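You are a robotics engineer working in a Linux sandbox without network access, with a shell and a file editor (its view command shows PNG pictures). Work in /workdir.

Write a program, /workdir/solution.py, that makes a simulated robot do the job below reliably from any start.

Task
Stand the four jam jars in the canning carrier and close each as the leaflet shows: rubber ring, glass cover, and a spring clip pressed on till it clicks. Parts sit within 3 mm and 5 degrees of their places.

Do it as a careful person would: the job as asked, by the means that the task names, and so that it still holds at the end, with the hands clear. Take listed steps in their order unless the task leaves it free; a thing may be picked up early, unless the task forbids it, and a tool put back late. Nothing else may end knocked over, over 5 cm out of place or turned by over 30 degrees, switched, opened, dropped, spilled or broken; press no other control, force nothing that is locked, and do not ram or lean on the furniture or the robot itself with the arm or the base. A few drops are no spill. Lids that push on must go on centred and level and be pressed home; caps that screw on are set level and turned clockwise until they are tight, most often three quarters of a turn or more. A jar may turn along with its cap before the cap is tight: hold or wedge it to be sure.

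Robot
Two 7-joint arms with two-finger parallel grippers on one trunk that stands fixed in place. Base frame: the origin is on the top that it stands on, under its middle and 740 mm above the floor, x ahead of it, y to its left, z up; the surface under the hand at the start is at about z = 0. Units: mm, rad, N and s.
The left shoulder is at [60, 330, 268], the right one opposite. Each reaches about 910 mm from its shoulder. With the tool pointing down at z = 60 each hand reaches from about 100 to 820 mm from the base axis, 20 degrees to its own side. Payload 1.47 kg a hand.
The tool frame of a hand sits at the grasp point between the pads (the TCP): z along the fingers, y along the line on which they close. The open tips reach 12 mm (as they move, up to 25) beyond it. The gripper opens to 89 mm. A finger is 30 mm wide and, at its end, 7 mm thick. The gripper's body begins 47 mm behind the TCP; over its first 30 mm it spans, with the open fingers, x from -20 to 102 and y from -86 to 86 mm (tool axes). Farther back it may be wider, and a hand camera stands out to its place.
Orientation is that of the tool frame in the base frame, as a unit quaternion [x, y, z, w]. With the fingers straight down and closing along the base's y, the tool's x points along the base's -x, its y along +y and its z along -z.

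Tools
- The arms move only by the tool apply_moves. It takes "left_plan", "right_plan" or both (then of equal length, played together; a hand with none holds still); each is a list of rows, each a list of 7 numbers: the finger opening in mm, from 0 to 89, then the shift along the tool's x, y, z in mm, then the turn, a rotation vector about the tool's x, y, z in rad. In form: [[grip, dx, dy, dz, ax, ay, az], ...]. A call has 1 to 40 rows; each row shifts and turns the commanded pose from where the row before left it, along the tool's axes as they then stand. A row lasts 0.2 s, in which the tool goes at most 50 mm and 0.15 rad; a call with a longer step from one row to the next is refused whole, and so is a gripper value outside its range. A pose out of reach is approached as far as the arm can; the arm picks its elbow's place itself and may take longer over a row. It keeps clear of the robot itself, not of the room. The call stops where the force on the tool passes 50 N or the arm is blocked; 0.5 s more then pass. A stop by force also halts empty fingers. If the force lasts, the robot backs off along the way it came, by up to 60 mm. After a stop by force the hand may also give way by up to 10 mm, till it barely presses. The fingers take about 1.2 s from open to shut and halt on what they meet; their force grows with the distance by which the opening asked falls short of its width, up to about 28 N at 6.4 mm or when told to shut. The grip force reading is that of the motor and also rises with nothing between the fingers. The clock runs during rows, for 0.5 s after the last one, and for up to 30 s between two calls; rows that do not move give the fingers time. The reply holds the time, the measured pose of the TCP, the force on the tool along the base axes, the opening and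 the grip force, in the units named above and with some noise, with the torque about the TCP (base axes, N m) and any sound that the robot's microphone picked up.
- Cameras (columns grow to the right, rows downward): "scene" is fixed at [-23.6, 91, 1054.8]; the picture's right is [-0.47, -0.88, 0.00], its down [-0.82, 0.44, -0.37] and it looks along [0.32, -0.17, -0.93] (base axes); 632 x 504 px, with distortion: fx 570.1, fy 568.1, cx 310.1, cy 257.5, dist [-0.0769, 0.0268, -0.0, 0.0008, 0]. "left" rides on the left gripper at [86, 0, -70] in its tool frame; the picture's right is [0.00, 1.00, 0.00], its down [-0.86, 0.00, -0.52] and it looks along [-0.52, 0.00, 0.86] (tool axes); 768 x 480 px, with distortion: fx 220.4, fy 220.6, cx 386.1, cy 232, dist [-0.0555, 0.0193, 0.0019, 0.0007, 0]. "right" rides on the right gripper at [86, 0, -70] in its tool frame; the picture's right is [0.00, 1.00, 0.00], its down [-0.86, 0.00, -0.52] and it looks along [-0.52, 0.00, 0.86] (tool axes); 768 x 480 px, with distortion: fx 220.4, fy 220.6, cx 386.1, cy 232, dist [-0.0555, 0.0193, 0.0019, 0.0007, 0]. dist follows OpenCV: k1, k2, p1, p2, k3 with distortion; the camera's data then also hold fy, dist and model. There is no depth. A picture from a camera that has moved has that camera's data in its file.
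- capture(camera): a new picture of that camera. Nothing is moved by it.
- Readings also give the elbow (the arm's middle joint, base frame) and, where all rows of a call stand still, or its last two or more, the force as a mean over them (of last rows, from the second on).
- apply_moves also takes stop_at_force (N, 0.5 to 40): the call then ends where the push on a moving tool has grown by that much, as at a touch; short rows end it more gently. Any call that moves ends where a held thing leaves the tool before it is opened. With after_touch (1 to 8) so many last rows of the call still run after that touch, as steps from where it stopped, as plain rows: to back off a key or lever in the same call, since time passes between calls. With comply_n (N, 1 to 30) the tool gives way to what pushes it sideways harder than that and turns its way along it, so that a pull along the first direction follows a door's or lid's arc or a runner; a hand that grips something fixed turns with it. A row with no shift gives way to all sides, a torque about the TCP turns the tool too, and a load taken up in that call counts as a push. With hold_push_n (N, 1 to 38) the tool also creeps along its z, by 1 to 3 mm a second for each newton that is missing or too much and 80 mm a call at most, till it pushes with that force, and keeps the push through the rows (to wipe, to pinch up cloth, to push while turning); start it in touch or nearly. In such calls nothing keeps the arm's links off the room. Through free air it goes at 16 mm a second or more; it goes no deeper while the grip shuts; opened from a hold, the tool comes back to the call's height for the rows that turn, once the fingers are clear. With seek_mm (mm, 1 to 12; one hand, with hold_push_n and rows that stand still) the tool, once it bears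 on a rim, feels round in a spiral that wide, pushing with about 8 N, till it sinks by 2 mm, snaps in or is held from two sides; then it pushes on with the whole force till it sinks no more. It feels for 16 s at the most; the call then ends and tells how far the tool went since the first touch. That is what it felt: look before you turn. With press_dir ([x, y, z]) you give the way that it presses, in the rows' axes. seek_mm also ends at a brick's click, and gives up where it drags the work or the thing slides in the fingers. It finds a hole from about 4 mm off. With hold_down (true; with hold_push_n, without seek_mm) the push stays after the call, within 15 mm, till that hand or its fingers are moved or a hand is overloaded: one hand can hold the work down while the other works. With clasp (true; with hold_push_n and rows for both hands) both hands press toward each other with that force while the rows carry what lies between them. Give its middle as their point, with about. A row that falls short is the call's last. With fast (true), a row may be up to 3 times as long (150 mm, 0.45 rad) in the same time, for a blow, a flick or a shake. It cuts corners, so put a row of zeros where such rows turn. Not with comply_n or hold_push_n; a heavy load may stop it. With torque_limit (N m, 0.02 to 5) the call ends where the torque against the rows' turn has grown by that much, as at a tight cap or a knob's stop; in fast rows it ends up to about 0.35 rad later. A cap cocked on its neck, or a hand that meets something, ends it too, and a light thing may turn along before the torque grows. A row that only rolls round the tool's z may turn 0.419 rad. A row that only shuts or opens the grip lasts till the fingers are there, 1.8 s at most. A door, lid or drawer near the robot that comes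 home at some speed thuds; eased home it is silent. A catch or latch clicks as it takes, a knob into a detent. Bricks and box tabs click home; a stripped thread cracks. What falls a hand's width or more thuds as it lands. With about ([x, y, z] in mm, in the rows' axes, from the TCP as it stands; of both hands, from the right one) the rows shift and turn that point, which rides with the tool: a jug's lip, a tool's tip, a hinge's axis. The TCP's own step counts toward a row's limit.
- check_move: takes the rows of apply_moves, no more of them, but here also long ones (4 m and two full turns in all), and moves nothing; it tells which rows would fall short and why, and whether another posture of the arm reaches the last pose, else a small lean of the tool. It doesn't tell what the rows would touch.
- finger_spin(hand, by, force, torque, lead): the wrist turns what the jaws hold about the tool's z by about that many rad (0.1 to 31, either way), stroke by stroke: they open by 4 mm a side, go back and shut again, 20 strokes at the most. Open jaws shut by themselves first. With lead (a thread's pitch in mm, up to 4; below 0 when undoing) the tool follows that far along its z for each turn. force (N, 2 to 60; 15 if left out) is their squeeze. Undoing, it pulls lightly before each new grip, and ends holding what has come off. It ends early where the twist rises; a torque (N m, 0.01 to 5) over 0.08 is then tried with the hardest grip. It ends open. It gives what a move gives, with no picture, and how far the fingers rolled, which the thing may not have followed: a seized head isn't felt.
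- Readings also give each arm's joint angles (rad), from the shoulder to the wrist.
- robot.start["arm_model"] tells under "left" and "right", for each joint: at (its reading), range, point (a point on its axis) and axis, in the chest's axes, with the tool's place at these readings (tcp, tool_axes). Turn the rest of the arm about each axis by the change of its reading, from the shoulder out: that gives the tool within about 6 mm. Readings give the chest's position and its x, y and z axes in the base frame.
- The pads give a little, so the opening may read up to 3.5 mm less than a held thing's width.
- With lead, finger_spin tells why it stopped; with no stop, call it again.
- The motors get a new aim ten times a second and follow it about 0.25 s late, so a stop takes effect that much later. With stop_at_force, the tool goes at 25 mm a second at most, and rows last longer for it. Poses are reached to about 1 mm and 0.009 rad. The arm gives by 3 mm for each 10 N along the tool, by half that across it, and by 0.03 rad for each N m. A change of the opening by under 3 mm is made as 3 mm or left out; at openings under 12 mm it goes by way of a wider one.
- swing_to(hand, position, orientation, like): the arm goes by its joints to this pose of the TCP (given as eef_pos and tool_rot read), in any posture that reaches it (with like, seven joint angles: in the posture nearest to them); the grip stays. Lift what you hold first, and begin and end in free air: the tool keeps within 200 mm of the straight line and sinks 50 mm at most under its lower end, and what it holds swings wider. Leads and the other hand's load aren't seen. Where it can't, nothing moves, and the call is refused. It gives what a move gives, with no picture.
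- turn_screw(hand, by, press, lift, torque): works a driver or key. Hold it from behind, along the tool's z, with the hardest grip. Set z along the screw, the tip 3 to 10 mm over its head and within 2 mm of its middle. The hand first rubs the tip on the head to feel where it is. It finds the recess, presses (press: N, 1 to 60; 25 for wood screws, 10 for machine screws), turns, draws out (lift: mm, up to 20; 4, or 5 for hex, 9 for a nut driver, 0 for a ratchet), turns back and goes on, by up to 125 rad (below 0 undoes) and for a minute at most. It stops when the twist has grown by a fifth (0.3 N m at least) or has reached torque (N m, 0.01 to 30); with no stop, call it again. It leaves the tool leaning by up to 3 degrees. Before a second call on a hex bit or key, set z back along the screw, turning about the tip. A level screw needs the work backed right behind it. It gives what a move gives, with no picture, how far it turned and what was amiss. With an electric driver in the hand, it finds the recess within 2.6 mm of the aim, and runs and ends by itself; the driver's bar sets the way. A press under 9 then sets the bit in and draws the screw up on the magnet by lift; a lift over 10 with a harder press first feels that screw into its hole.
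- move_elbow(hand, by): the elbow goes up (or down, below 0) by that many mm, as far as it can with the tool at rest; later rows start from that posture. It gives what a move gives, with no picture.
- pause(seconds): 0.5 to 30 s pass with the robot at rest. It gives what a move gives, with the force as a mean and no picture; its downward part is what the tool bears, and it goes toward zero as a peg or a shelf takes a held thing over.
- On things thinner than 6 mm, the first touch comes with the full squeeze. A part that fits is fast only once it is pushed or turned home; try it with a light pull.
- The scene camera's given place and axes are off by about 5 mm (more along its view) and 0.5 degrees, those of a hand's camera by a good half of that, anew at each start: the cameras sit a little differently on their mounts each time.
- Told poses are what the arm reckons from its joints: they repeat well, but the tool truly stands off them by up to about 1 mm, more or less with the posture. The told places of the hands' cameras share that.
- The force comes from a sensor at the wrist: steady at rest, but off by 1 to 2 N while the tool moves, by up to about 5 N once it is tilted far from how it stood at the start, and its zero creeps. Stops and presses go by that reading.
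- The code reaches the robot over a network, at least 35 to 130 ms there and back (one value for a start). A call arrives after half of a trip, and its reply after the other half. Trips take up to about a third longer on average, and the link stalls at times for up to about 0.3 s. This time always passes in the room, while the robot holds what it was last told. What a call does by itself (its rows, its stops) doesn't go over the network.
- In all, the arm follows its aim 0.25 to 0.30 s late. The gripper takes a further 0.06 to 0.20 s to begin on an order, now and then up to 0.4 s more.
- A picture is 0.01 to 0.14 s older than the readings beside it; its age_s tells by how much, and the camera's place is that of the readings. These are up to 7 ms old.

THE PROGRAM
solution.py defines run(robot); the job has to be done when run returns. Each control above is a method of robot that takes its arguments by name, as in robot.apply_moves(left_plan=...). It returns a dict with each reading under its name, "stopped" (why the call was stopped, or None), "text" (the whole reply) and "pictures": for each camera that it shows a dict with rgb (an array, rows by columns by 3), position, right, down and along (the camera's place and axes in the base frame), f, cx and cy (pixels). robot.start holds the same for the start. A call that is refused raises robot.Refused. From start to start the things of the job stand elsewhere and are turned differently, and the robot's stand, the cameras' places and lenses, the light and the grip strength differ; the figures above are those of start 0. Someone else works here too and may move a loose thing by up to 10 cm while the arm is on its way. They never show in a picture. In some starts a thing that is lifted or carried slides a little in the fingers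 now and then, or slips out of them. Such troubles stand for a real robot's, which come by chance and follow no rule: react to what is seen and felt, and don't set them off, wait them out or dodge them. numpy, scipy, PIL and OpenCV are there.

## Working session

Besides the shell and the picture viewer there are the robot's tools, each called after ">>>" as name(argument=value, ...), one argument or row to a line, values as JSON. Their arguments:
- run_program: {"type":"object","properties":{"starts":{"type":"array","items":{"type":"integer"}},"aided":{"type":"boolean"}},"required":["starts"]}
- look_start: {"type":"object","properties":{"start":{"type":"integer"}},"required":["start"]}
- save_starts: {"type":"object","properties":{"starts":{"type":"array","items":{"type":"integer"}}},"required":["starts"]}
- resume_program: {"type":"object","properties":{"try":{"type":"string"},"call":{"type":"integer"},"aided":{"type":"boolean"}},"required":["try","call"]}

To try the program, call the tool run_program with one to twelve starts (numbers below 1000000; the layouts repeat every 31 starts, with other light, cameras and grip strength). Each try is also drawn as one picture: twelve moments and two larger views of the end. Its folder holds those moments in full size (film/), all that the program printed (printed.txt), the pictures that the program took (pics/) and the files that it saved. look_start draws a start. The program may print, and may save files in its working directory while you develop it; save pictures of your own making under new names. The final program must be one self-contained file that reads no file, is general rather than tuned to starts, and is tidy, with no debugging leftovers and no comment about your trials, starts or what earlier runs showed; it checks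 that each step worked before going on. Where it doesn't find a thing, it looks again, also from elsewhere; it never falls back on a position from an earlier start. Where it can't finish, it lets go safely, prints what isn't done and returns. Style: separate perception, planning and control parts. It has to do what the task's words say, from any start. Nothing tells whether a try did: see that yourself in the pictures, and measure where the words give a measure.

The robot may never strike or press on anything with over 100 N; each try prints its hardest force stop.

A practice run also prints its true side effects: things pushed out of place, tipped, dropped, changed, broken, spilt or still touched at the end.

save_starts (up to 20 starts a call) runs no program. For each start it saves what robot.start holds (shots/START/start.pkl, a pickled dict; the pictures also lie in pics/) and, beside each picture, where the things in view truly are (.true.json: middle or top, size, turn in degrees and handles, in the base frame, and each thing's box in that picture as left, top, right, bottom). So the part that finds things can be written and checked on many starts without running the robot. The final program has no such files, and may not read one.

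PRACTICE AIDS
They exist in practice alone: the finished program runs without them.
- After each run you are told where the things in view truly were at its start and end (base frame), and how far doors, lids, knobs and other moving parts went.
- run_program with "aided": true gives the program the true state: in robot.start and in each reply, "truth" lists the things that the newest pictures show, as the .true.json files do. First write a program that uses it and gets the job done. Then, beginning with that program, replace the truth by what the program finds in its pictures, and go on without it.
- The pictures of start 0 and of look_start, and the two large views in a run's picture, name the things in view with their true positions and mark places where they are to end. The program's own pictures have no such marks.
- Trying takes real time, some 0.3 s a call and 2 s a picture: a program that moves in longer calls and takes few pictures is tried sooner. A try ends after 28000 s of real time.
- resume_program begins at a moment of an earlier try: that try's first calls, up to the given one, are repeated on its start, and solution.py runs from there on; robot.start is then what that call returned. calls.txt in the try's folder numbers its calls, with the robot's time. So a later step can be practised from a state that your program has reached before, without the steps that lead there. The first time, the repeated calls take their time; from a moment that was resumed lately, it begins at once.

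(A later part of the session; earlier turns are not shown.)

```bash
cd /workdir && cat src/f_control.py src/g_job.py
```

```text
# ======================================================================================
# Control
# ======================================================================================

class Trouble(Exception):
    """A step did not go as planned; it may be tried again after a fresh look."""


class Arm:
    """The motions and readings of one arm."""

    def __init__(self, robot, hand, planner):
        self.robot, self.hand, self.planner = robot, hand, planner
        self.reading = robot.start
        self.aim, self.opening = self.pose, min(self.width, 88.0)  # what arm and fingers were last told
        self.kind = self.hold = None  # what the hand holds, and how
        self.camera = HandCamera(robot.start["pictures"][hand], self.pose)

    def _read(self, name):
        return np.array(self.reading[f"{self.hand}_{name}"], float)

    @property
    def pose(self):
        return rigid(self._read("eef_pos"), Rotation.from_quat(self._read("tool_rot")))

    @property
    def posture(self):
        return self._read("joint angles")

    @property
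    def width(self):
        return float(self._read("grip_width"))

    @property
    def force(self):
        return self._read("contact_force")

    def _play(self, rows, **options):
        """Plays the rows and tells whether they were stopped."""
        for first in range(0, len(rows), 40):
            self.reading = self.robot.apply_moves(**{f"{self.hand}_plan": rows[first:first + 40]}, **options)
            if self.reading["stopped"]:
                return True
        return False

    def glide(self, goal, step=25.0, touch=None):
        """Goes straight to the goal, or until the push grows by touch; tells whether it was stopped."""
        way = inv(self.aim) @ goal
        turn = Rotation.from_matrix(way[:3, :3]).as_rotvec()
        count = int(max(np.linalg.norm(way[:3, 3]) / step, np.linalg.norm(turn) / 0.1)) + 1
        rows = [[self.opening, *Rotation.from_rotvec(-turn * row / count).apply(way[:3, 3] / count).tolist(),
                 *(turn / count).tolist()] for row in range(count)]
        stopped = self._play(rows, **({"stop_at_force": touch} if touch else {}))
        self.aim = self.pose if stopped else goal
        return stopped

    def feel_down(self, goal, step, expected=-np.inf):
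        """Goes down to the goal; tells whether it met something, at the expected height or twice at the same."""
        last = np.inf
        while self.glide(goal, step, touch=4):
            height = self.pose[2, 3]
            if abs(height - expected) < 1.2 or height > last - 1:
                return True
            last = height
        return False

    def descend(self, goal):
        """Goes down to a goal that should be in free air."""
        if self.feel_down(goal, 5) and self.pose[2, 3] > goal[2, 3] + 2.5:
            raise Trouble("the hand met something on its way down")
        if np.linalg.norm(self.pose[:3, 3] - goal[:3, 3]) > 3.5:
            self.aim = self.pose
            raise Trouble("the arm fell short of its goal")

    def set_down(self, goal, beyond):
        """Lowers a part until it stands, or a little beyond the goal; gives how far over the goal that is."""
        self.feel_down(shift(z=-beyond) @ goal, 2, goal[2, 3])
        return self.pose[2, 3] - goal[2, 3]

    def press(self):
        """Pushes down, bit by bit, until a click is heard; then eases off and tells whether there was one."""
        start, rest, clicked = self.aim, self.force[2], False
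        while not clicked and start[2, 3] - self.aim[2, 3] < 36 and self.force[2] - rest < 45:
            stopped = self.glide(shift(z=-2 if self.force[2] - rest < 40 else -1) @ self.aim)
            clicked = any(sound in str(self.reading.get("heard")) for sound in ("snap", "click"))
            if stopped:
                break
        self.glide(shift(z=self.pose[2, 3] - start[2, 3]) @ start, step=3)
        return clicked

    def rise(self, height):
        self.glide(shift(z=height) @ self.aim, step=15)

    def fingers(self, opening):
        self.opening = float(opening)
        self._play([[self.opening, 0, 0, 0, 0, 0, 0]] * 2)

    def travel(self, pose, posture):
        """Swings to a pose along a free way."""
        chain = self.planner.chains[self.hand]
        upright = self.hold[2, :3] if self.kind is JAR else None
        balls = loaded_hand(self.width, self.kind, self.hold)
        route = self.planner.route(self.hand, self.posture, posture, balls, upright)
        if route is None:
            self.planner.bar(self.hand, pose)
            raise Trouble("there is no free way for the arm")
        stations = np.vstack([np.linspace(a, b, int(np.abs(b - a)[:4].max() / 1.1) + 2)[1:]
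                              for a, b in zip(route, route[1:])])
        for tool, station in zip([*chain.forward(stations)[0][:-1], pose], stations):
            try:
                self.reading = self.robot.swing_to(
                    hand=self.hand, position=tool[:3, 3].tolist(), like=station.tolist(),
                    orientation=Rotation.from_matrix(tool[:3, :3]).as_quat().tolist())
            except self.robot.Refused as refusal:
                self.planner.bar(self.hand, pose)
                raise Trouble(f"the arm refused a swing ({refusal})") from refusal
            self.aim = self.pose if self.reading["stopped"] else tool
            if self.reading["stopped"]:
                self.planner.bar(self.hand, pose)
                raise Trouble("the arm was stopped in a swing")
        self.fingers(self.opening)  # a moment for the arm to come to rest

    def look_from(self, poses):
        """The view from one of the poses, or None if the hand can get to none of them."""
        viewpoint = self.planner.viewpoint(self.hand, poses, self.width)
        if viewpoint is None:
            return None
        try:
            self.travel(*viewpoint)
        except Trouble:
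            return None
        return self.look()

    def look(self):
        picture = self.robot.capture(camera=self.hand)["pictures"][self.hand]
        return View(picture, self.camera, self.planner.robot_balls(self.hand, self.posture, self.pose, self.width))


# ======================================================================================
# The job
# ======================================================================================

# Where the left hand goes to look over the bench (x, y, z, turn); the right hand mirrors it.
OVERVIEW = [(380, 90, 330, 175), (380, 290, 330, -150), (380, 290, 330, -90),
            (340, 300, 330, -35), (410, 190, 330, 15), (360, 60, 330, 30)]
CLOSER_LOOKS = [(220, 120, 220, -20), (330, 30, 220, -60), (520, 60, 220, 140), (600, 200, 220, -170),
                (520, 330, 220, -120), (430, 560, 220, -100), (260, 620, 220, -50), (260, 620, 220, 20)]
BENCH = (-110, -920), (920, 920)
PATIENCE = 5
GOOD_FIT, FAIR_FIT = (2.2, 3.5), (3.0, 5.0)  # how far a part may sit from its place, in mm and degrees


class Moved(Trouble):
    """A thing was found a little way from where it was thought to be."""


class Job:
    def __init__(self, robot):
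        self.world = World()
        self.planner = Planner(robot.start, self.world)
        self.arms = {hand: Arm(robot, hand, self.planner) for hand in HANDS}
        self.misses = []  # spots at which a part was looked for in vain
        self.corrections = 0

    def arm(self, hand):
        """Gets the other arm out of the way, so that this one can work."""
        if self.planner.working != hand:
            self.park(other(hand))
            self.planner.working = hand
        return self.arms[hand]

    def park(self, hand):
        self.arms[hand].travel(*self.planner.parking[hand])
        self.planner.rest(hand, self.arms[hand].posture)

    # ---- getting to know the bench

    def survey(self, stations):
        views = []
        for hand in sorted(HANDS, key=lambda hand: hand != self.planner.working):
            arm, side = self.arm(hand), 1 if hand == "left" else -1
            arm.fingers(88)
            for x, y, z, turn in stations:
                poses = [shift(x + more, side * y, z) @ spin(side * turn) @ DOWNWARD for more in (0, 50, -50)]
                views.append(arm.look_from(np.array(poses)))
        return [view.past(self.world.load()) for view in views if view]

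    def find_carrier(self, views):
        found = Chart(views, *BENCH).find(CARRIER_MARK, 1)
        return found[0][0] if found else None

    def calibrate(self, hand):
        arm, views = self.arm(hand), []
        for height, turns in ((160, (100, 0, -100)), (130, (-50, 50, 150))):
            spot = self.world.carrier.pose[:2, 3]
            views += filter(None, (arm.look_from(self.planner.vantages(hand, spot, height, turn)) for turn in turns))
            pose = calibrate(views, self.world.carrier.pose) if len(views) > 2 else None
            if pose is not None:
                self.world.carrier.pose = pose
                return
        raise Trouble(f"the {hand} camera could not make out the carrier")

    def get_bearings(self):
        views = self.survey(OVERVIEW)
        learn_bench_colour(views)
        self.world.room = find_backdrop(views) or self.world.room
        pose = self.find_carrier(views)
        if pose is None:
            views += self.survey(CLOSER_LOOKS)
            pose = self.find_carrier(views)
        if pose is None:
            raise Trouble("the carrier was not found")
        self.world.carrier = Thing(CARRIER, pose)
        for hand in (self.planner.working, other(self.planner.working)):
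            self.calibrate(hand)
        self.world.room = find_backdrop(views) or self.world.room
        self.take_stock(views)

    def take_stock(self, views, thorough=False):
        """Finds all loose parts anew, with a closer search if any is missing."""
        if thorough or not self.find_loose_parts(views):
            self.find_loose_parts(views + self.survey(CLOSER_LOOKS))

    def find_loose_parts(self, views):
        """Tells whether all parts are accounted for."""
        world, chart = self.world, Chart(views, *BENCH)
        world.loose = [part for part in world.loose if part.stack is not None]

        def is_plausible(part):
            misses = sum(np.linalg.norm(part.middle - spot) < 15 for spot in self.misses)
            return misses < 2 and self.planner.is_free(part)

        for kind in STEPS:
            wanted = world.missing(kind) - sum(part.kind.name == kind.name for part in world.loose)
            world.loose += find_parts(chart, kind.name, is_plausible, wanted)
            if kind is RING and not world.rack:
                world.rack = [Thing(RACK, ring.pose @ shift(z=-RACK_TOP)) for ring in world.loose if ring.pose[2, 3] > 0]
        world.on_bench += [thing.middle for thing in world.things()]
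        return len(world.loose) == sum(map(world.missing, STEPS))

    # ---- taking a part

    def sight(self, arm, part, expected):
        """Measures a part that the hand is going for."""
        pose = measure([arm.look()], part.kind, expected)
        if pose is None:
            self.misses.append(part.middle)
            raise Trouble(f"a {part.kind.name} is not where it was seen")
        part.pose = pose
        if apart(pose, expected) > 5:
            raise Moved()
        return pose

    def pick(self, arm, visit, grip):
        part, pose = visit.target, visit.pose
        arm.fingers(grip.opening)
        arm.travel(visit.hover, visit.posture)
        for height in (part.kind.top - grip.floor + 6, 0):
            pose = self.sight(arm, part, pose)
            arm.descend(shift(z=height) @ pose @ grip.hold)
        closer = measure([arm.look()], part.kind, pose, reach=2, turn=3)
        arm.fingers(max(0, grip.width - 12))
        self.world.loose.remove(part)
        if abs(arm.width - grip.width) > 3.5:
            arm.fingers(grip.opening)
            raise Trouble(f"the fingers missed a {part.kind.name}")
        # The pads centre the part and square it up between them; along them it stays where it was.
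        x, _, z, _ = (inv(arm.pose) @ (pose if closer is None else closer) @ grip.hold)[:, 3]
        arm.kind, arm.hold = part.kind, grip.hold @ shift(-x, 0, -z)
        arm.rise(part.kind.hover)
        self.check_hold(arm, grip)

    def check_hold(self, arm, grip):
        """Makes sure that the part is still held, and notes how; gives the view past it."""
        if arm.width < grip.width - 5:
            name, arm.kind, arm.hold = arm.kind.name, None, None
            raise Trouble(f"a {name} slipped out of the fingers")
        view = arm.look()
        pose = measure_in_hand(view, arm.kind, arm.pose @ inv(arm.hold))
        if pose is not None:
            arm.hold = inv(pose) @ arm.pose
        return view.past(placed_balls(arm.pose @ inv(arm.hold), arm.kind.bulk))

    # ---- putting it down

    def sight_seat(self, view, place):
        """Measures what the part is to go on, and gives the part's place as seen from here."""
        support = place.stack[-1] if place.stack else self.world.carrier
        pose = measure([view if place.stack else view.past(self.world.load())], support.kind, support.pose, 5, 3)
        if pose is None:
            raise Trouble(f"the {support.kind.name} is not where it was seen")
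        support.pose = pose
        return self.world.seat(place.stack, place.kind).pose

    def lower(self, arm, grip, place, turn):
        """Brings the held part down on its place and tells whether it went home there."""
        kind, in_carrier, pose = place.kind, place.stack is not None, place.pose
        raised = np.eye(4) if arm.kind is kind else inv(CLIP_LAID)
        for height in (kind.clear + 5, kind.clear) if in_carrier else (8,):
            view = self.check_hold(arm, grip)
            pose = self.sight_seat(view, place) if in_carrier else pose
            arm.descend(shift(z=height) @ pose @ turn @ raised @ arm.hold)
        high = arm.set_down(pose @ turn @ raised @ arm.hold, beyond=0.5 if kind is RING else 4)
        if in_carrier and kind is CLIP:
            return high < 8 and arm.press()
        return high < 2.5

    def put(self, arm, visit, grip):
        place, kind = visit.target, visit.target.kind
        turn = inv(place.pose) @ visit.pose
        arm.travel(visit.hover, visit.posture)
        for _ in range(3):
            if self.lower(arm, grip, place, turn):
                break
            arm.rise(visit.hover[2, 3] - arm.aim[2, 3])
        else:
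            raise Trouble(f"a {kind.name} did not go home in its place")
        arm.fingers(grip.opening)
        arm.kind = arm.hold = None
        arm.rise(kind.hover)
        if place.stack is None:
            self.world.loose.append(Thing(kind, visit.pose))
        elif not self.inspect([arm.look()], place, clicked=True):
            raise Trouble(f"a {kind.name} is not in its place")

    def inspect(self, views, place, clicked=False):
        """Tells whether there is a part at the place; one that sits badly is noted as still loose."""
        kind, wanted = place.kind, self.world.seat(place.stack, place.kind).pose
        pose = measure(views, kind, wanted, reach=8, turn=15)
        if kind is CLIP and clicked:
            place.stack.append(Thing(kind, wanted if pose is None else pose))
            return True
        if pose is None:
            return False
        errors = apart(pose, wanted), abs(wrap(heading(pose) - heading(wanted)))
        if kind is not CLIP and np.less(errors, GOOD_FIT if self.corrections < 4 else FAIR_FIT).all():
            place.stack.append(Thing(kind, pose))
        else:
            self.corrections += 1
            self.world.loose.append(Thing(kind, pose, stack=place.stack))
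        return True

    # ---- the steps

    def free_hand(self):
        """Gets the working hand clear and empty."""
        arm = self.arms[self.planner.working]
        arm.rise(np.clip(190 - arm.aim[2, 3], 0, 60))
        if arm.kind:
            grip = Grip(arm.hold, arm.width, min(arm.width + 14, 88), 0)
            spots = [Thing(arm.kind, shift(*spot) @ spin(turn))
                     for spot in self.planner.free_spots(6) for turn in range(0, 360, 60)]
            visit = cheapest(self.planner.visits(arm.hand, spots, grip, arm.hold))
            if visit is None:
                raise Trouble(f"there is no room to put a {arm.kind.name} down")
            self.put(arm, visit, grip)

    def recover(self, move):
        """Looks at everything anew, first of all at the place where a part was to go."""
        self.free_hand()
        if move and move.place.target.stack is not None:
            arm, place = self.arm(move.hand), move.place.target
            vantages = [self.planner.vantages(arm.hand, place.pose[:2, 3], 190, turn) for turn in (70, -70)]
            self.world.loose = [part for part in self.world.loose if part.stack is None]
            self.inspect(list(filter(None, map(arm.look_from, vantages))), place)
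        self.take_stock(self.survey(OVERVIEW), thorough=move is None)

    def fill(self, kind):
        """Puts a part of this kind in each of the four places."""
        troubles, stuck = 0, False
        while self.world.missing(kind):
            move = self.planner.next_move(*self.world.work_for(kind))
            if move is None and stuck:
                raise Trouble(f"no {kind.name} was found that can be brought to its place")
            stuck = move is None
            try:
                if stuck:
                    raise Trouble()
                arm = self.arm(move.hand)
                self.pick(arm, move.pick, move.grip)
                self.put(arm, move.place, move.grip)
            except Trouble as trouble:
                troubles += 0.25 if isinstance(trouble, Moved) else 1
                if troubles > PATIENCE:
                    raise
                self.free_hand() if isinstance(trouble, Moved) else self.recover(move)

    def run(self):
        self.get_bearings()
        for kind in STEPS:
            if kind is RING:
                self.planner.choose_tab_turn()
            self.fill(kind)
        self.park(self.planner.working)


def run(robot):
    job = Job(robot)
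    try:
        job.run()
    except Trouble as trouble:
        print(f"Not done: {trouble}")
```

```bash
cd /workdir && cat src/d1_views.py src/d2_detect.py src/d3_outline.py
```

```text
# ======================================================================================
# Perception
# ======================================================================================

def told_pose(picture):
    axes = np.transpose([picture["right"], picture["down"], picture["along"]])
    return rigid(picture["position"], Rotation.from_matrix(axes))


def blur(image, sigma):
    return cv2.GaussianBlur(image, (0, 0), sigma)


def lookup(image, pixels):
    """An image's values at pixels given as an array of (column, row)."""
    flat = np.asarray(pixels, np.float32).reshape(-1, 2)
    padded = np.resize(flat, (len(flat) // 1024 + 1, 1024, 2))
    values = cv2.remap(image, padded, None, cv2.INTER_LINEAR, borderMode=cv2.BORDER_REPLICATE)
    return values.reshape(-1, *image.shape[2:])[:len(flat)].reshape(np.shape(pixels)[:-1] + image.shape[2:])


class HandCamera:
    """A hand's camera: its lens, where it is told to sit, and the correction found for that."""
    COARSE = 3

    def __init__(self, picture, tool):
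        self.mount = inv(tool) @ told_pose(picture)
        self.correction = np.eye(4)
        self.bench_colour = None
        self.focus = np.array([picture["f"], picture.get("fy", picture["f"])])
        self.middle = np.array([picture["cx"], picture["cy"]])
        self.distortion = np.array(picture.get("dist", np.zeros(5)), float)
        self.size = np.array(picture["rgb"].shape[1::-1])
        pixels = np.stack(np.meshgrid(*(np.arange(0.0, side, self.COARSE) for side in self.size)), -1)
        self.coarse_rays = self.rays(pixels.reshape(-1, 2)).reshape(*pixels.shape[:2], 3).astype(np.float32)

    def rays(self, pixels):
        flat = cv2.undistortPoints(((pixels - self.middle) / self.focus)[:, None], np.eye(3), self.distortion)[:, 0]
        rays = np.c_[flat, np.ones(len(flat))]
        return rays / np.linalg.norm(rays, axis=1, keepdims=True)

    def pixels(self, points):
        """Where points given in the camera's frame appear."""
        x, y = np.moveaxis(np.clip(points[..., :2] / np.maximum(points[..., 2:], 1), -3, 3), -1, 0)
        k1, k2, p1, p2, k3 = self.distortion
        r2 = x * x + y * y
        scale = 1 + r2 * (k1 + r2 * (k2 + r2 * k3))
        bent = np.stack([x * scale + 2 * p1 * x * y + p2 * (r2 + 2 * x * x),
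                         y * scale + 2 * p2 * x * y + p1 * (r2 + 2 * y * y)], -1)
        return bent * self.focus + self.middle


class View:
    """A picture, with the balls of the robot that stand in its way."""

    def __init__(self, picture, camera, in_the_way):
        self.camera, self.told = camera, told_pose(picture)
        self.log = np.log(picture["rgb"].astype(np.float32) + 6)
        self.brightness = self.log.mean(2)
        self.free_depth = self._depth_of(in_the_way)

    def _depth_of(self, balls):
        centres, radii = carry(inv(self.pose), balls[:, :3]).astype(np.float32), (1.1 * balls[:, 3] + 1).astype(np.float32)
        depth = np.full(self.camera.coarse_rays.shape[:2], 1e4, np.float32)
        for centre, radius in zip(centres, radii):
            if centre @ centre > 45 ** 2:
                along = self.camera.coarse_rays @ centre
                np.minimum(depth, along, out=depth, where=(along > 0) & (centre @ centre - along ** 2 < radius ** 2))
        return depth

    def past(self, balls):
        """The same view with these balls in its way as well."""
        view = copy.copy(self)
        view.free_depth = np.minimum(self.free_depth, self._depth_of(balls))
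        return view

    @property
    def pose(self):
        return self.told @ self.camera.correction

    @property
    def tool(self):
        return self.told @ inv(self.camera.mount)

    def project(self, points):
        pose = self.pose
        return self.camera.pixels((points - pose[:3, 3]) @ pose[:3, :3])

    def sees(self, points):
        pixels = self.project(points)
        inside = ((pixels > 3) & (pixels < self.camera.size - 4)).all(-1)
        return inside & (np.linalg.norm(points - self.pose[:3, 3], axis=-1)
                         < lookup(self.free_depth, pixels / self.camera.COARSE))


# ---- the carrier, whose pattern of holes also serves to calibrate the hands' cameras

HOLES = np.vstack([circle(94.5 * (0.16 * ring - 0.04 - 0.02 * (ring == 6)), 5.8, 6 * ring) for ring in range(1, 7)])


def dot_image(view):
    return blur(view.brightness, 3) - blur(view.brightness, 1.3)


def dots(view):
    """The middles of small dark spots."""
    image = dot_image(view)
    rows, columns = np.nonzero(((image == cv2.dilate(image, np.ones((5, 5)))) & (image > 0.04))[1:-1, 1:-1])
    rows, columns = rows + 1, columns + 1
    peak = image[rows, columns]

    def offset(before, after):
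        return 0.5 * (before - after) / (before + after - 2 * peak - 1e-9)

    return np.c_[columns + offset(image[rows, columns - 1], image[rows, columns + 1]),
                 rows + offset(image[rows - 1, columns], image[rows + 1, columns])]


def open_holes(view, carrier):
    """Those holes of the carrier that no pocket's wall hides."""
    holes, eye = carry(carrier, HOLES), carry(inv(carrier), view.pose[None, :3, 3])[0]
    rises = np.linspace(0, POCKET_RIM - 5, 8)[:, None, None] / (eye[2] - HOLES[:, 2:])
    sight = (HOLES + rises * (eye - HOLES))[..., None, :2]
    from_wall = np.abs(np.linalg.norm(sight - POCKETS, axis=-1) - POCKET_RADIUS)
    return HOLES[(from_wall > 5).all((0, 2)) & view.sees(holes)]


def search_carrier(view, guess, reach, turns):
    """The pose near the guess at which most holes fall on dark spots."""
    side = np.arange(-100.0 - reach, 101 + reach)
    points = np.stack(np.broadcast_arrays(side[None], side[:, None], HOLES[0, 2]), -1) + guess[:3, 3]
    spots = np.zeros(view.brightness.shape, np.float32)
    spots[tuple(np.round(dots(view)).astype(int).T[::-1])] = 1
    evidence = np.minimum(lookup(blur(spots, 1.5), view.project(points)), 0.05)
    best, count = (-1, None), 2 * reach + 1
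    for turn in heading(guess) + np.asarray(turns):
        corners = np.round(carry(spin(turn), HOLES)[:, :2]).astype(int) + 100
        votes = sum(evidence[y:y + count, x:x + count] for x, y in corners)
        y, x = np.unravel_index(votes.argmax(), votes.shape)
        if votes[y, x] > best[0]:
            best = votes[y, x], shift(x - reach, y - reach) @ shift(*guess[:3, 3]) @ spin(turn)
    return best[1]


def match_holes(view, carrier, gate):
    """Holes of the carrier, and the dark spots in the picture that they go with."""
    holes, spots = open_holes(view, carrier), dots(view)
    distances, nearest = cKDTree(spots).query(view.project(carry(carrier, holes)))
    return holes[distances < gate], spots[nearest[distances < gate]]


def calibrate(views, guess):
    """Corrects the place of the camera that took the views; gives the carrier's pose, or None."""
    found = [search_carrier(view, guess, 22, range(60)) for view in views]
    counts = [len(match_holes(view, pose, 2.2)[0]) for view, pose in zip(views, found)]
    start = found[int(np.argmax(counts))]
    usable = [(view, pose @ spin(60 * round((heading(start) - heading(pose)) / 60)))
              for view, pose, count in zip(views, found, counts)
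              if count > 18 and abs(wrap(heading(pose) - heading(start), 60)) < 4]
    if len(usable) < 2:
        return None
    views, matches = [view for view, _ in usable], [match_holes(view, pose, 2.2) for view, pose in usable]

    def apply(values):
        views[0].camera.correction = rigid(values[:3], Rotation.from_rotvec(values[3:6], degrees=True))
        return start @ shift(*values[6:8]) @ spin(values[8])

    def errors(values):
        carrier = apply(values)
        misses = [(view.project(carry(carrier, holes)) - spots).ravel() for view, (holes, spots) in zip(views, matches)]
        return np.concatenate(misses + [values[:6] * [0.1, 0.1, 0.1, 1, 1, 1]])

    def share_found(values):
        carrier = apply(values)
        return np.mean([len(match_holes(view, carrier, 1.2)[0]) / len(open_holes(view, carrier)) for view in views])

    values = np.zeros(9)
    for gate in (1.5, 1.0, 1.0):
        values = least_squares(errors, values, loss="soft_l1", f_scale=0.4).x
        # The holes repeat every 60 degrees, but the pockets that hide some of them do not.
        values = max((values + np.r_[np.zeros(8), turn] for turn in (0, 60, -60)), key=share_found)
        matches = [match_holes(view, apply(values), gate) for view in views]
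    return apply(values) if share_found(values) > 0.6 else None


# ---- finding things: many views are laid over each other on a plane at the thing's height

@dataclass
class Mark:
    """How a kind of thing stands out: its colour at spots on it exceeds that at spots around it."""
    height: float
    colour: tuple  # weights of red, green and blue
    sides: list  # for each side of the thing, the spots on it and those around it
    turns: tuple
    least: float


def round_mark(height, colour, on, around, least):
    def quarter(radii, number):
        return np.vstack([circle(radius, 0, 48)[12 * number:12 * number + 12, :2] for radius in radii])
    return Mark(height, colour, [(quarter(on, side), quarter(around, side)) for side in range(4)], (0,), least)


def lying_clip_mark():
    sides = []
    for corners in ([(-3, 29), (-26, 29)], [(-26, 29), (-26, 11), (-35, 8), (-36, 0)]):
        points, directions = along(corners)
        aside = 11 * directions[:, ::-1] * [1, -1]
        sides += [(points * [1, side], np.vstack([points - aside, points + aside]) * [1, side]) for side in (1, -1)]
    return Mark(7, (-1, 0, 0.3), sides, tuple(range(0, 360, 10)), 0.05)


def standing_clip_mark():
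    sides = []
    for low, high in ((-27, -14), (14, 27)):
        points, _ = along([(0, low), (0, high)])
        sides.append((np.vstack([points + (x, 0) for x in (-3, 0, 3)]), np.vstack([points + (x, 0) for x in (-17, 17)])))
    return Mark(28, (-1, 0, 1), sides, tuple(range(0, 180, 10)), 0.15)


# Kind, the height at which it stands, and its mark.
CARRIER_MARK = round_mark(5, (-1, 0, 1), (70, 80, 90), (108, 115), 0.15)
RING_MARK = round_mark(2, (1, -1, 0), (23, 25), (12, 36), 0.15)
MARKS = [
    (JAR, 0, round_mark(70, (0.15, -1, 0.7), (5, 10, 14), (30, 35), 0.15)),
    (RING, RACK_TOP, RING_MARK),
    (RING, 0, RING_MARK),
    (COVER, 0, round_mark(9, (-1, 1, 0), (12, 18, 22), (33, 37), 0.13)),
    (LYING_CLIP, 0, lying_clip_mark()),
    (CLIP, 0, standing_clip_mark()),
]


class Chart:
    """A grid over a part of the bench."""
    STEP = 2.5

    def __init__(self, views, low, high):
        self.views, self.low = views, np.array(low, float)
        self.grid = np.stack(np.meshgrid(*(np.arange(a, b, self.STEP) for a, b in zip(low, high)), indexing="ij"), -1)

    def layer(self, height):
        """The colours on a plane, as they differ from the bench's; nearer views count for more."""
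        points = np.dstack([self.grid, np.full(self.grid.shape[:2], height)]).astype(np.float32)
        total, weights = np.zeros(points.shape, np.float32), np.zeros(points.shape[:2], np.float32)
        for view in self.views:
            seen = view.sees(points)
            weight = (400 / np.linalg.norm(points[seen] - view.pose[:3, 3], axis=1)) ** 4
            total[seen] += weight[:, None] * (lookup(view.log, view.project(points[seen])) - view.camera.bench_colour)
            weights[seen] += weight
        nearest_seen = ndimage.distance_transform_edt(weights == 0, return_distances=False, return_indices=True)
        return (total / np.maximum(weights, 1e-9)[..., None])[tuple(nearest_seen)]

    def kernel(self, on, around, turn):
        half = int(np.linalg.norm(around, axis=1).max() / self.STEP) + 2
        kernel = np.zeros((2 * half + 1, 2 * half + 1), np.float32)
        for spots, sign in ((on, 1), (around, -1)):
            cells = np.round(spots @ spin(turn)[:2, :2].T / self.STEP).astype(int) + half
            np.add.at(kernel, tuple(cells.T), sign / len(spots))
        return kernel

    def find(self, mark, count, base=0):
        """The poses at which all sides of the mark stand out best, each with its contrast."""
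        image = blur(self.layer(base + mark.height) @ np.float32(mark.colour), 0.6)
        scores = np.array([np.min([cv2.filter2D(image, -1, self.kernel(on, around, turn)) for on, around in mark.sides], 0)
                           for turn in mark.turns])
        best, found = np.pad(scores.max(0)[12:-12, 12:-12], 12), []
        while len(found) < count and best.max() > mark.least:
            cell = np.unravel_index(best.argmax(), best.shape)
            found.append((shift(*self.grid[cell], base) @ spin(mark.turns[scores[(slice(None), *cell)].argmax()]), best[cell]))
            best[np.linalg.norm(self.grid - self.grid[cell], axis=2) < 45] = 0
        return found


def learn_bench_colour(views):
    """Notes the colour that the bench has in each camera that took the views."""
    points = np.array([(x, y, 0) for x in range(150, 500, 10) for y in range(-350, 351, 10)], float)
    for camera in {view.camera for view in views}:
        camera.bench_colour = np.median(np.vstack([lookup(view.log, view.project(points[view.sees(points)]))
                                                   for view in views if view.camera is camera]), 0)


# ---- measuring a part from near by: its outline is moved until it lies on the picture's edges

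ORANGE, LIGHT_ORANGE, GREEN, GREY = (1, -1, 0), (1.3, -0.9, 0), (-1, 1, 0), (-0.6, 0, 1)
BRIGHT, DARK, ANY_COLOUR = (0.3, 0.4, 0.3), (-0.3, -0.4, -0.3), (0, 0, 0)


def edge(points, normals, colour, drop=0.0, line=False):
    """Rows of an outline: point, outward normal, colour of the inside, drop and inset.

    Where a wall faces the camera, its edge is seen at its foot, which lies lower by drop.
    A line has the colour on itself instead of on one side.
    """
    normals = np.broadcast_to(normals, np.shape(points))
    return np.c_[points, normals, np.tile([*colour, drop, not line], (len(points), 1))]


def round_edge(radius, z, colour, drop=0.0, sense=1):
    return edge(circle(radius, z), sense * circle(1, 0), colour, drop)


def straight_edges(corners, colour, spacing=1.5, up=(0, 0, 1), **more):
    """Edges along the corners, with the part on their left as seen from above."""
    points, directions = along(corners, spacing)
    return edge(points, np.cross(directions, up), colour, **more)


def ring_outline(inner_colour, inner_drop):
    outer = round_edge(27.3, 3, ORANGE, drop=3)
    tab = straight_edges([(-27.5, 4.75, 3), (-35.5, 4.75, 3), (-35.5, -4.75, 3), (-27.5, -4.75, 3)], ORANGE, drop=3)
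    return np.vstack([outer[outer[:, 0] > -26.6], round_edge(21.2, 3, inner_colour, inner_drop, sense=-1), tab, tab])


def lying_clip_outline():
    corners = carry(CLIP_LAID @ shift(7), CLIP_PROFILE)
    return np.vstack([straight_edges(way, GREY, line=True) for way in (corners, corners[::-1])])


def clip_outline():
    shoulder = [(7, 13, 27.3), (7, 29.5, 27.3), (-7, 29.5, 27.3), (-7, 13, 27.3)]
    foot = [(7, 30.5, 0), (-7, 30.5, 0)]
    leg, _ = along([(7, 29.2, 6), (7, 29.2, 26)])
    half = np.vstack([straight_edges(shoulder, ANY_COLOUR), straight_edges(foot, ANY_COLOUR),
                      straight_edges([(7, -8, 36.6), (7, 8, 36.6)], ANY_COLOUR),
                      edge(leg, (0, 1, 0), ANY_COLOUR), edge(leg * [-1, 1, 1], (0, 1, 0), ANY_COLOUR)])
    return np.vstack([half, half * [-1, -1, 1, -1, -1, 1, 1, 1, 1, 1, 1]])


def carrier_outline():
    holes = [edge(hole + circle(2.2, 0, 4), circle(1, 0, 4), DARK) for hole in HOLES]
    rims = [edge(circle(POCKET_RADIUS, POCKET_RIM) + (x, y, 0), sense * circle(1, 0), BRIGHT, line=True)
            for x, y in POCKETS for sense in (1, -1)]
    return np.vstack(holes + rims + [round_edge(97.5, 5.8, GREY, drop=5.8)])


JAR_TOP = np.vstack([round_edge(18, 74.7, ANY_COLOUR, drop=4.7, sense=-1), round_edge(20.6, 74.3, ANY_COLOUR, drop=5.5),
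                     round_edge(27, 68.2, ANY_COLOUR, drop=2)])
OUTLINES = {
    CARRIER: carrier_outline(),
    JAR: np.vstack([JAR_TOP, round_edge(27, 68.2, ANY_COLOUR, drop=65.5)]),
    RING: ring_outline(ORANGE, 3),
    COVER: np.vstack([round_edge(27.5, 11.1, GREEN), round_edge(27.5, 11.1, GREEN, drop=11)]),
    LYING_CLIP: lying_clip_outline(),
    CLIP: clip_outline(),
}
# In the carrier, a pocket hides the foot of a jar, and the jar's dark neck stands in the ring.
SEATED_OUTLINES = {**OUTLINES, JAR: JAR_TOP, RING: ring_outline(LIGHT_ORANGE, -2.5)}


def nudges(steps):
    """Small poses from rows of three shifts and three turns."""
    poses = np.tile(np.eye(4), (len(steps), 1, 1))
    poses[:, :3, :3] = Rotation.from_rotvec(steps[:, 3:], degrees=True).as_matrix()
    poses[:, :3, 3] = steps[:, :3]
    return poses


def lattice(counts):
    return np.stack(np.meshgrid(*(np.arange(-count, count + 1) for count in counts)), -1).reshape(-1, len(counts))


class Gauge:
    """Tells how well an outline near a pose lies on the edges of a view, seen at a given width."""

    def __init__(self, view, outline, pose, width):
        eye = carry(inv(pose), view.pose[None, :3, 3])[0]
        points, normals = outline[:, :3].copy(), outline[:, 3:6]
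        points[:, 2] -= outline[:, 9] * (((eye - points) * normals).sum(1) > 0)
        inner, outer = points - width * outline[:, 10:] * normals, points + width * (2 - outline[:, 10:]) * normals
        seen = view.sees(carry(pose, inner)) & view.sees(carry(pose, outer))
        self.view, self.share_seen, self.is_line = view, seen.mean(), outline[seen, 10] == 0
        self.inner, self.outer, self.colours = inner[seen], outer[seen], outline[seen, 6:9].astype(np.float32)
        self.image = blur(view.log, max(0.6, 0.5 * width * view.camera.focus[0] / np.linalg.norm(eye)))

    def contrasts(self, poses, colour_blind=False):
        inner, outer = (lookup(self.image, self.view.project(carry(poses, spots))) for spots in (self.inner, self.outer))
        step = inner - outer
        coloured = self.colours.any(1) & (self.is_line | (not colour_blind))
        contrast = np.where(coloured, (step * self.colours).sum(-1), 0.6 * np.linalg.norm(step, axis=-1))
        return contrast / (np.abs(contrast) + 0.3)


def fit(views, outline, guess, leeway):
    """The pose near the guess that suits the views best, and how well it does, from 0 to 1.

    The leeway is given for the three shifts and the three turns, in the axes of the guess.
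    """
    leeway = np.array(leeway, float)
    scale = np.repeat([1, np.degrees(1 / np.hypot(*outline[:, :2].T).mean())], 3)

    def judge_near(step, width, colour_blind=False):
        gauges = [Gauge(view, outline, guess @ nudges(step[None])[0], width) for view in views]
        gauges = [gauge for gauge in gauges if gauge.share_seen > 0.15]

        def judge(steps):
            contrasts = [gauge.contrasts(guess @ nudges(steps), colour_blind) for gauge in gauges]
            strain = ((steps / np.maximum(leeway, 1e-6)) ** 2).sum(1)
            return (np.hstack(contrasts).mean(1) if gauges else 0) - 0.02 * strain
        return judge

    def climb(step, judge, strides):
        for stride in strides:
            for _ in range(8):
                steps = np.clip(step + lattice((leeway > 0).astype(int)) * stride * scale, -leeway, leeway)
                scores = judge(steps)
                if scores.max() <= scores[len(steps) // 2]:
                    break
                step = steps[scores.argmax()]
        return step, scores.max()

    def summit(step):
        step, _ = climb(step, judge_near(step, 1.6), [0.8])
        return climb(step, judge_near(step, 0.9), [0.5, 0.25])

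    starts = [np.zeros(6)]
    if leeway[:3].max() > 3:
        steps = np.clip(lattice(np.ceil(leeway / scale / 2.5).astype(int)) * 2.5 * scale, -leeway, leeway)
        scores = judge_near(starts[0], 2.5)(steps)
        for _ in range(2):
            starts.append(steps[scores.argmax()])
            scores[np.abs((steps - starts[-1]) / scale).max(1) < 3] = -1
    step, score = max(map(summit, starts), key=lambda found: found[1])
    # Colours tell which edge is meant; where exactly it lies is told better by its whole contrast.
    step, _ = climb(step, judge_near(step, 0.6, colour_blind=True), [0.1])
    return guess @ nudges(step[None])[0], float(score)
```

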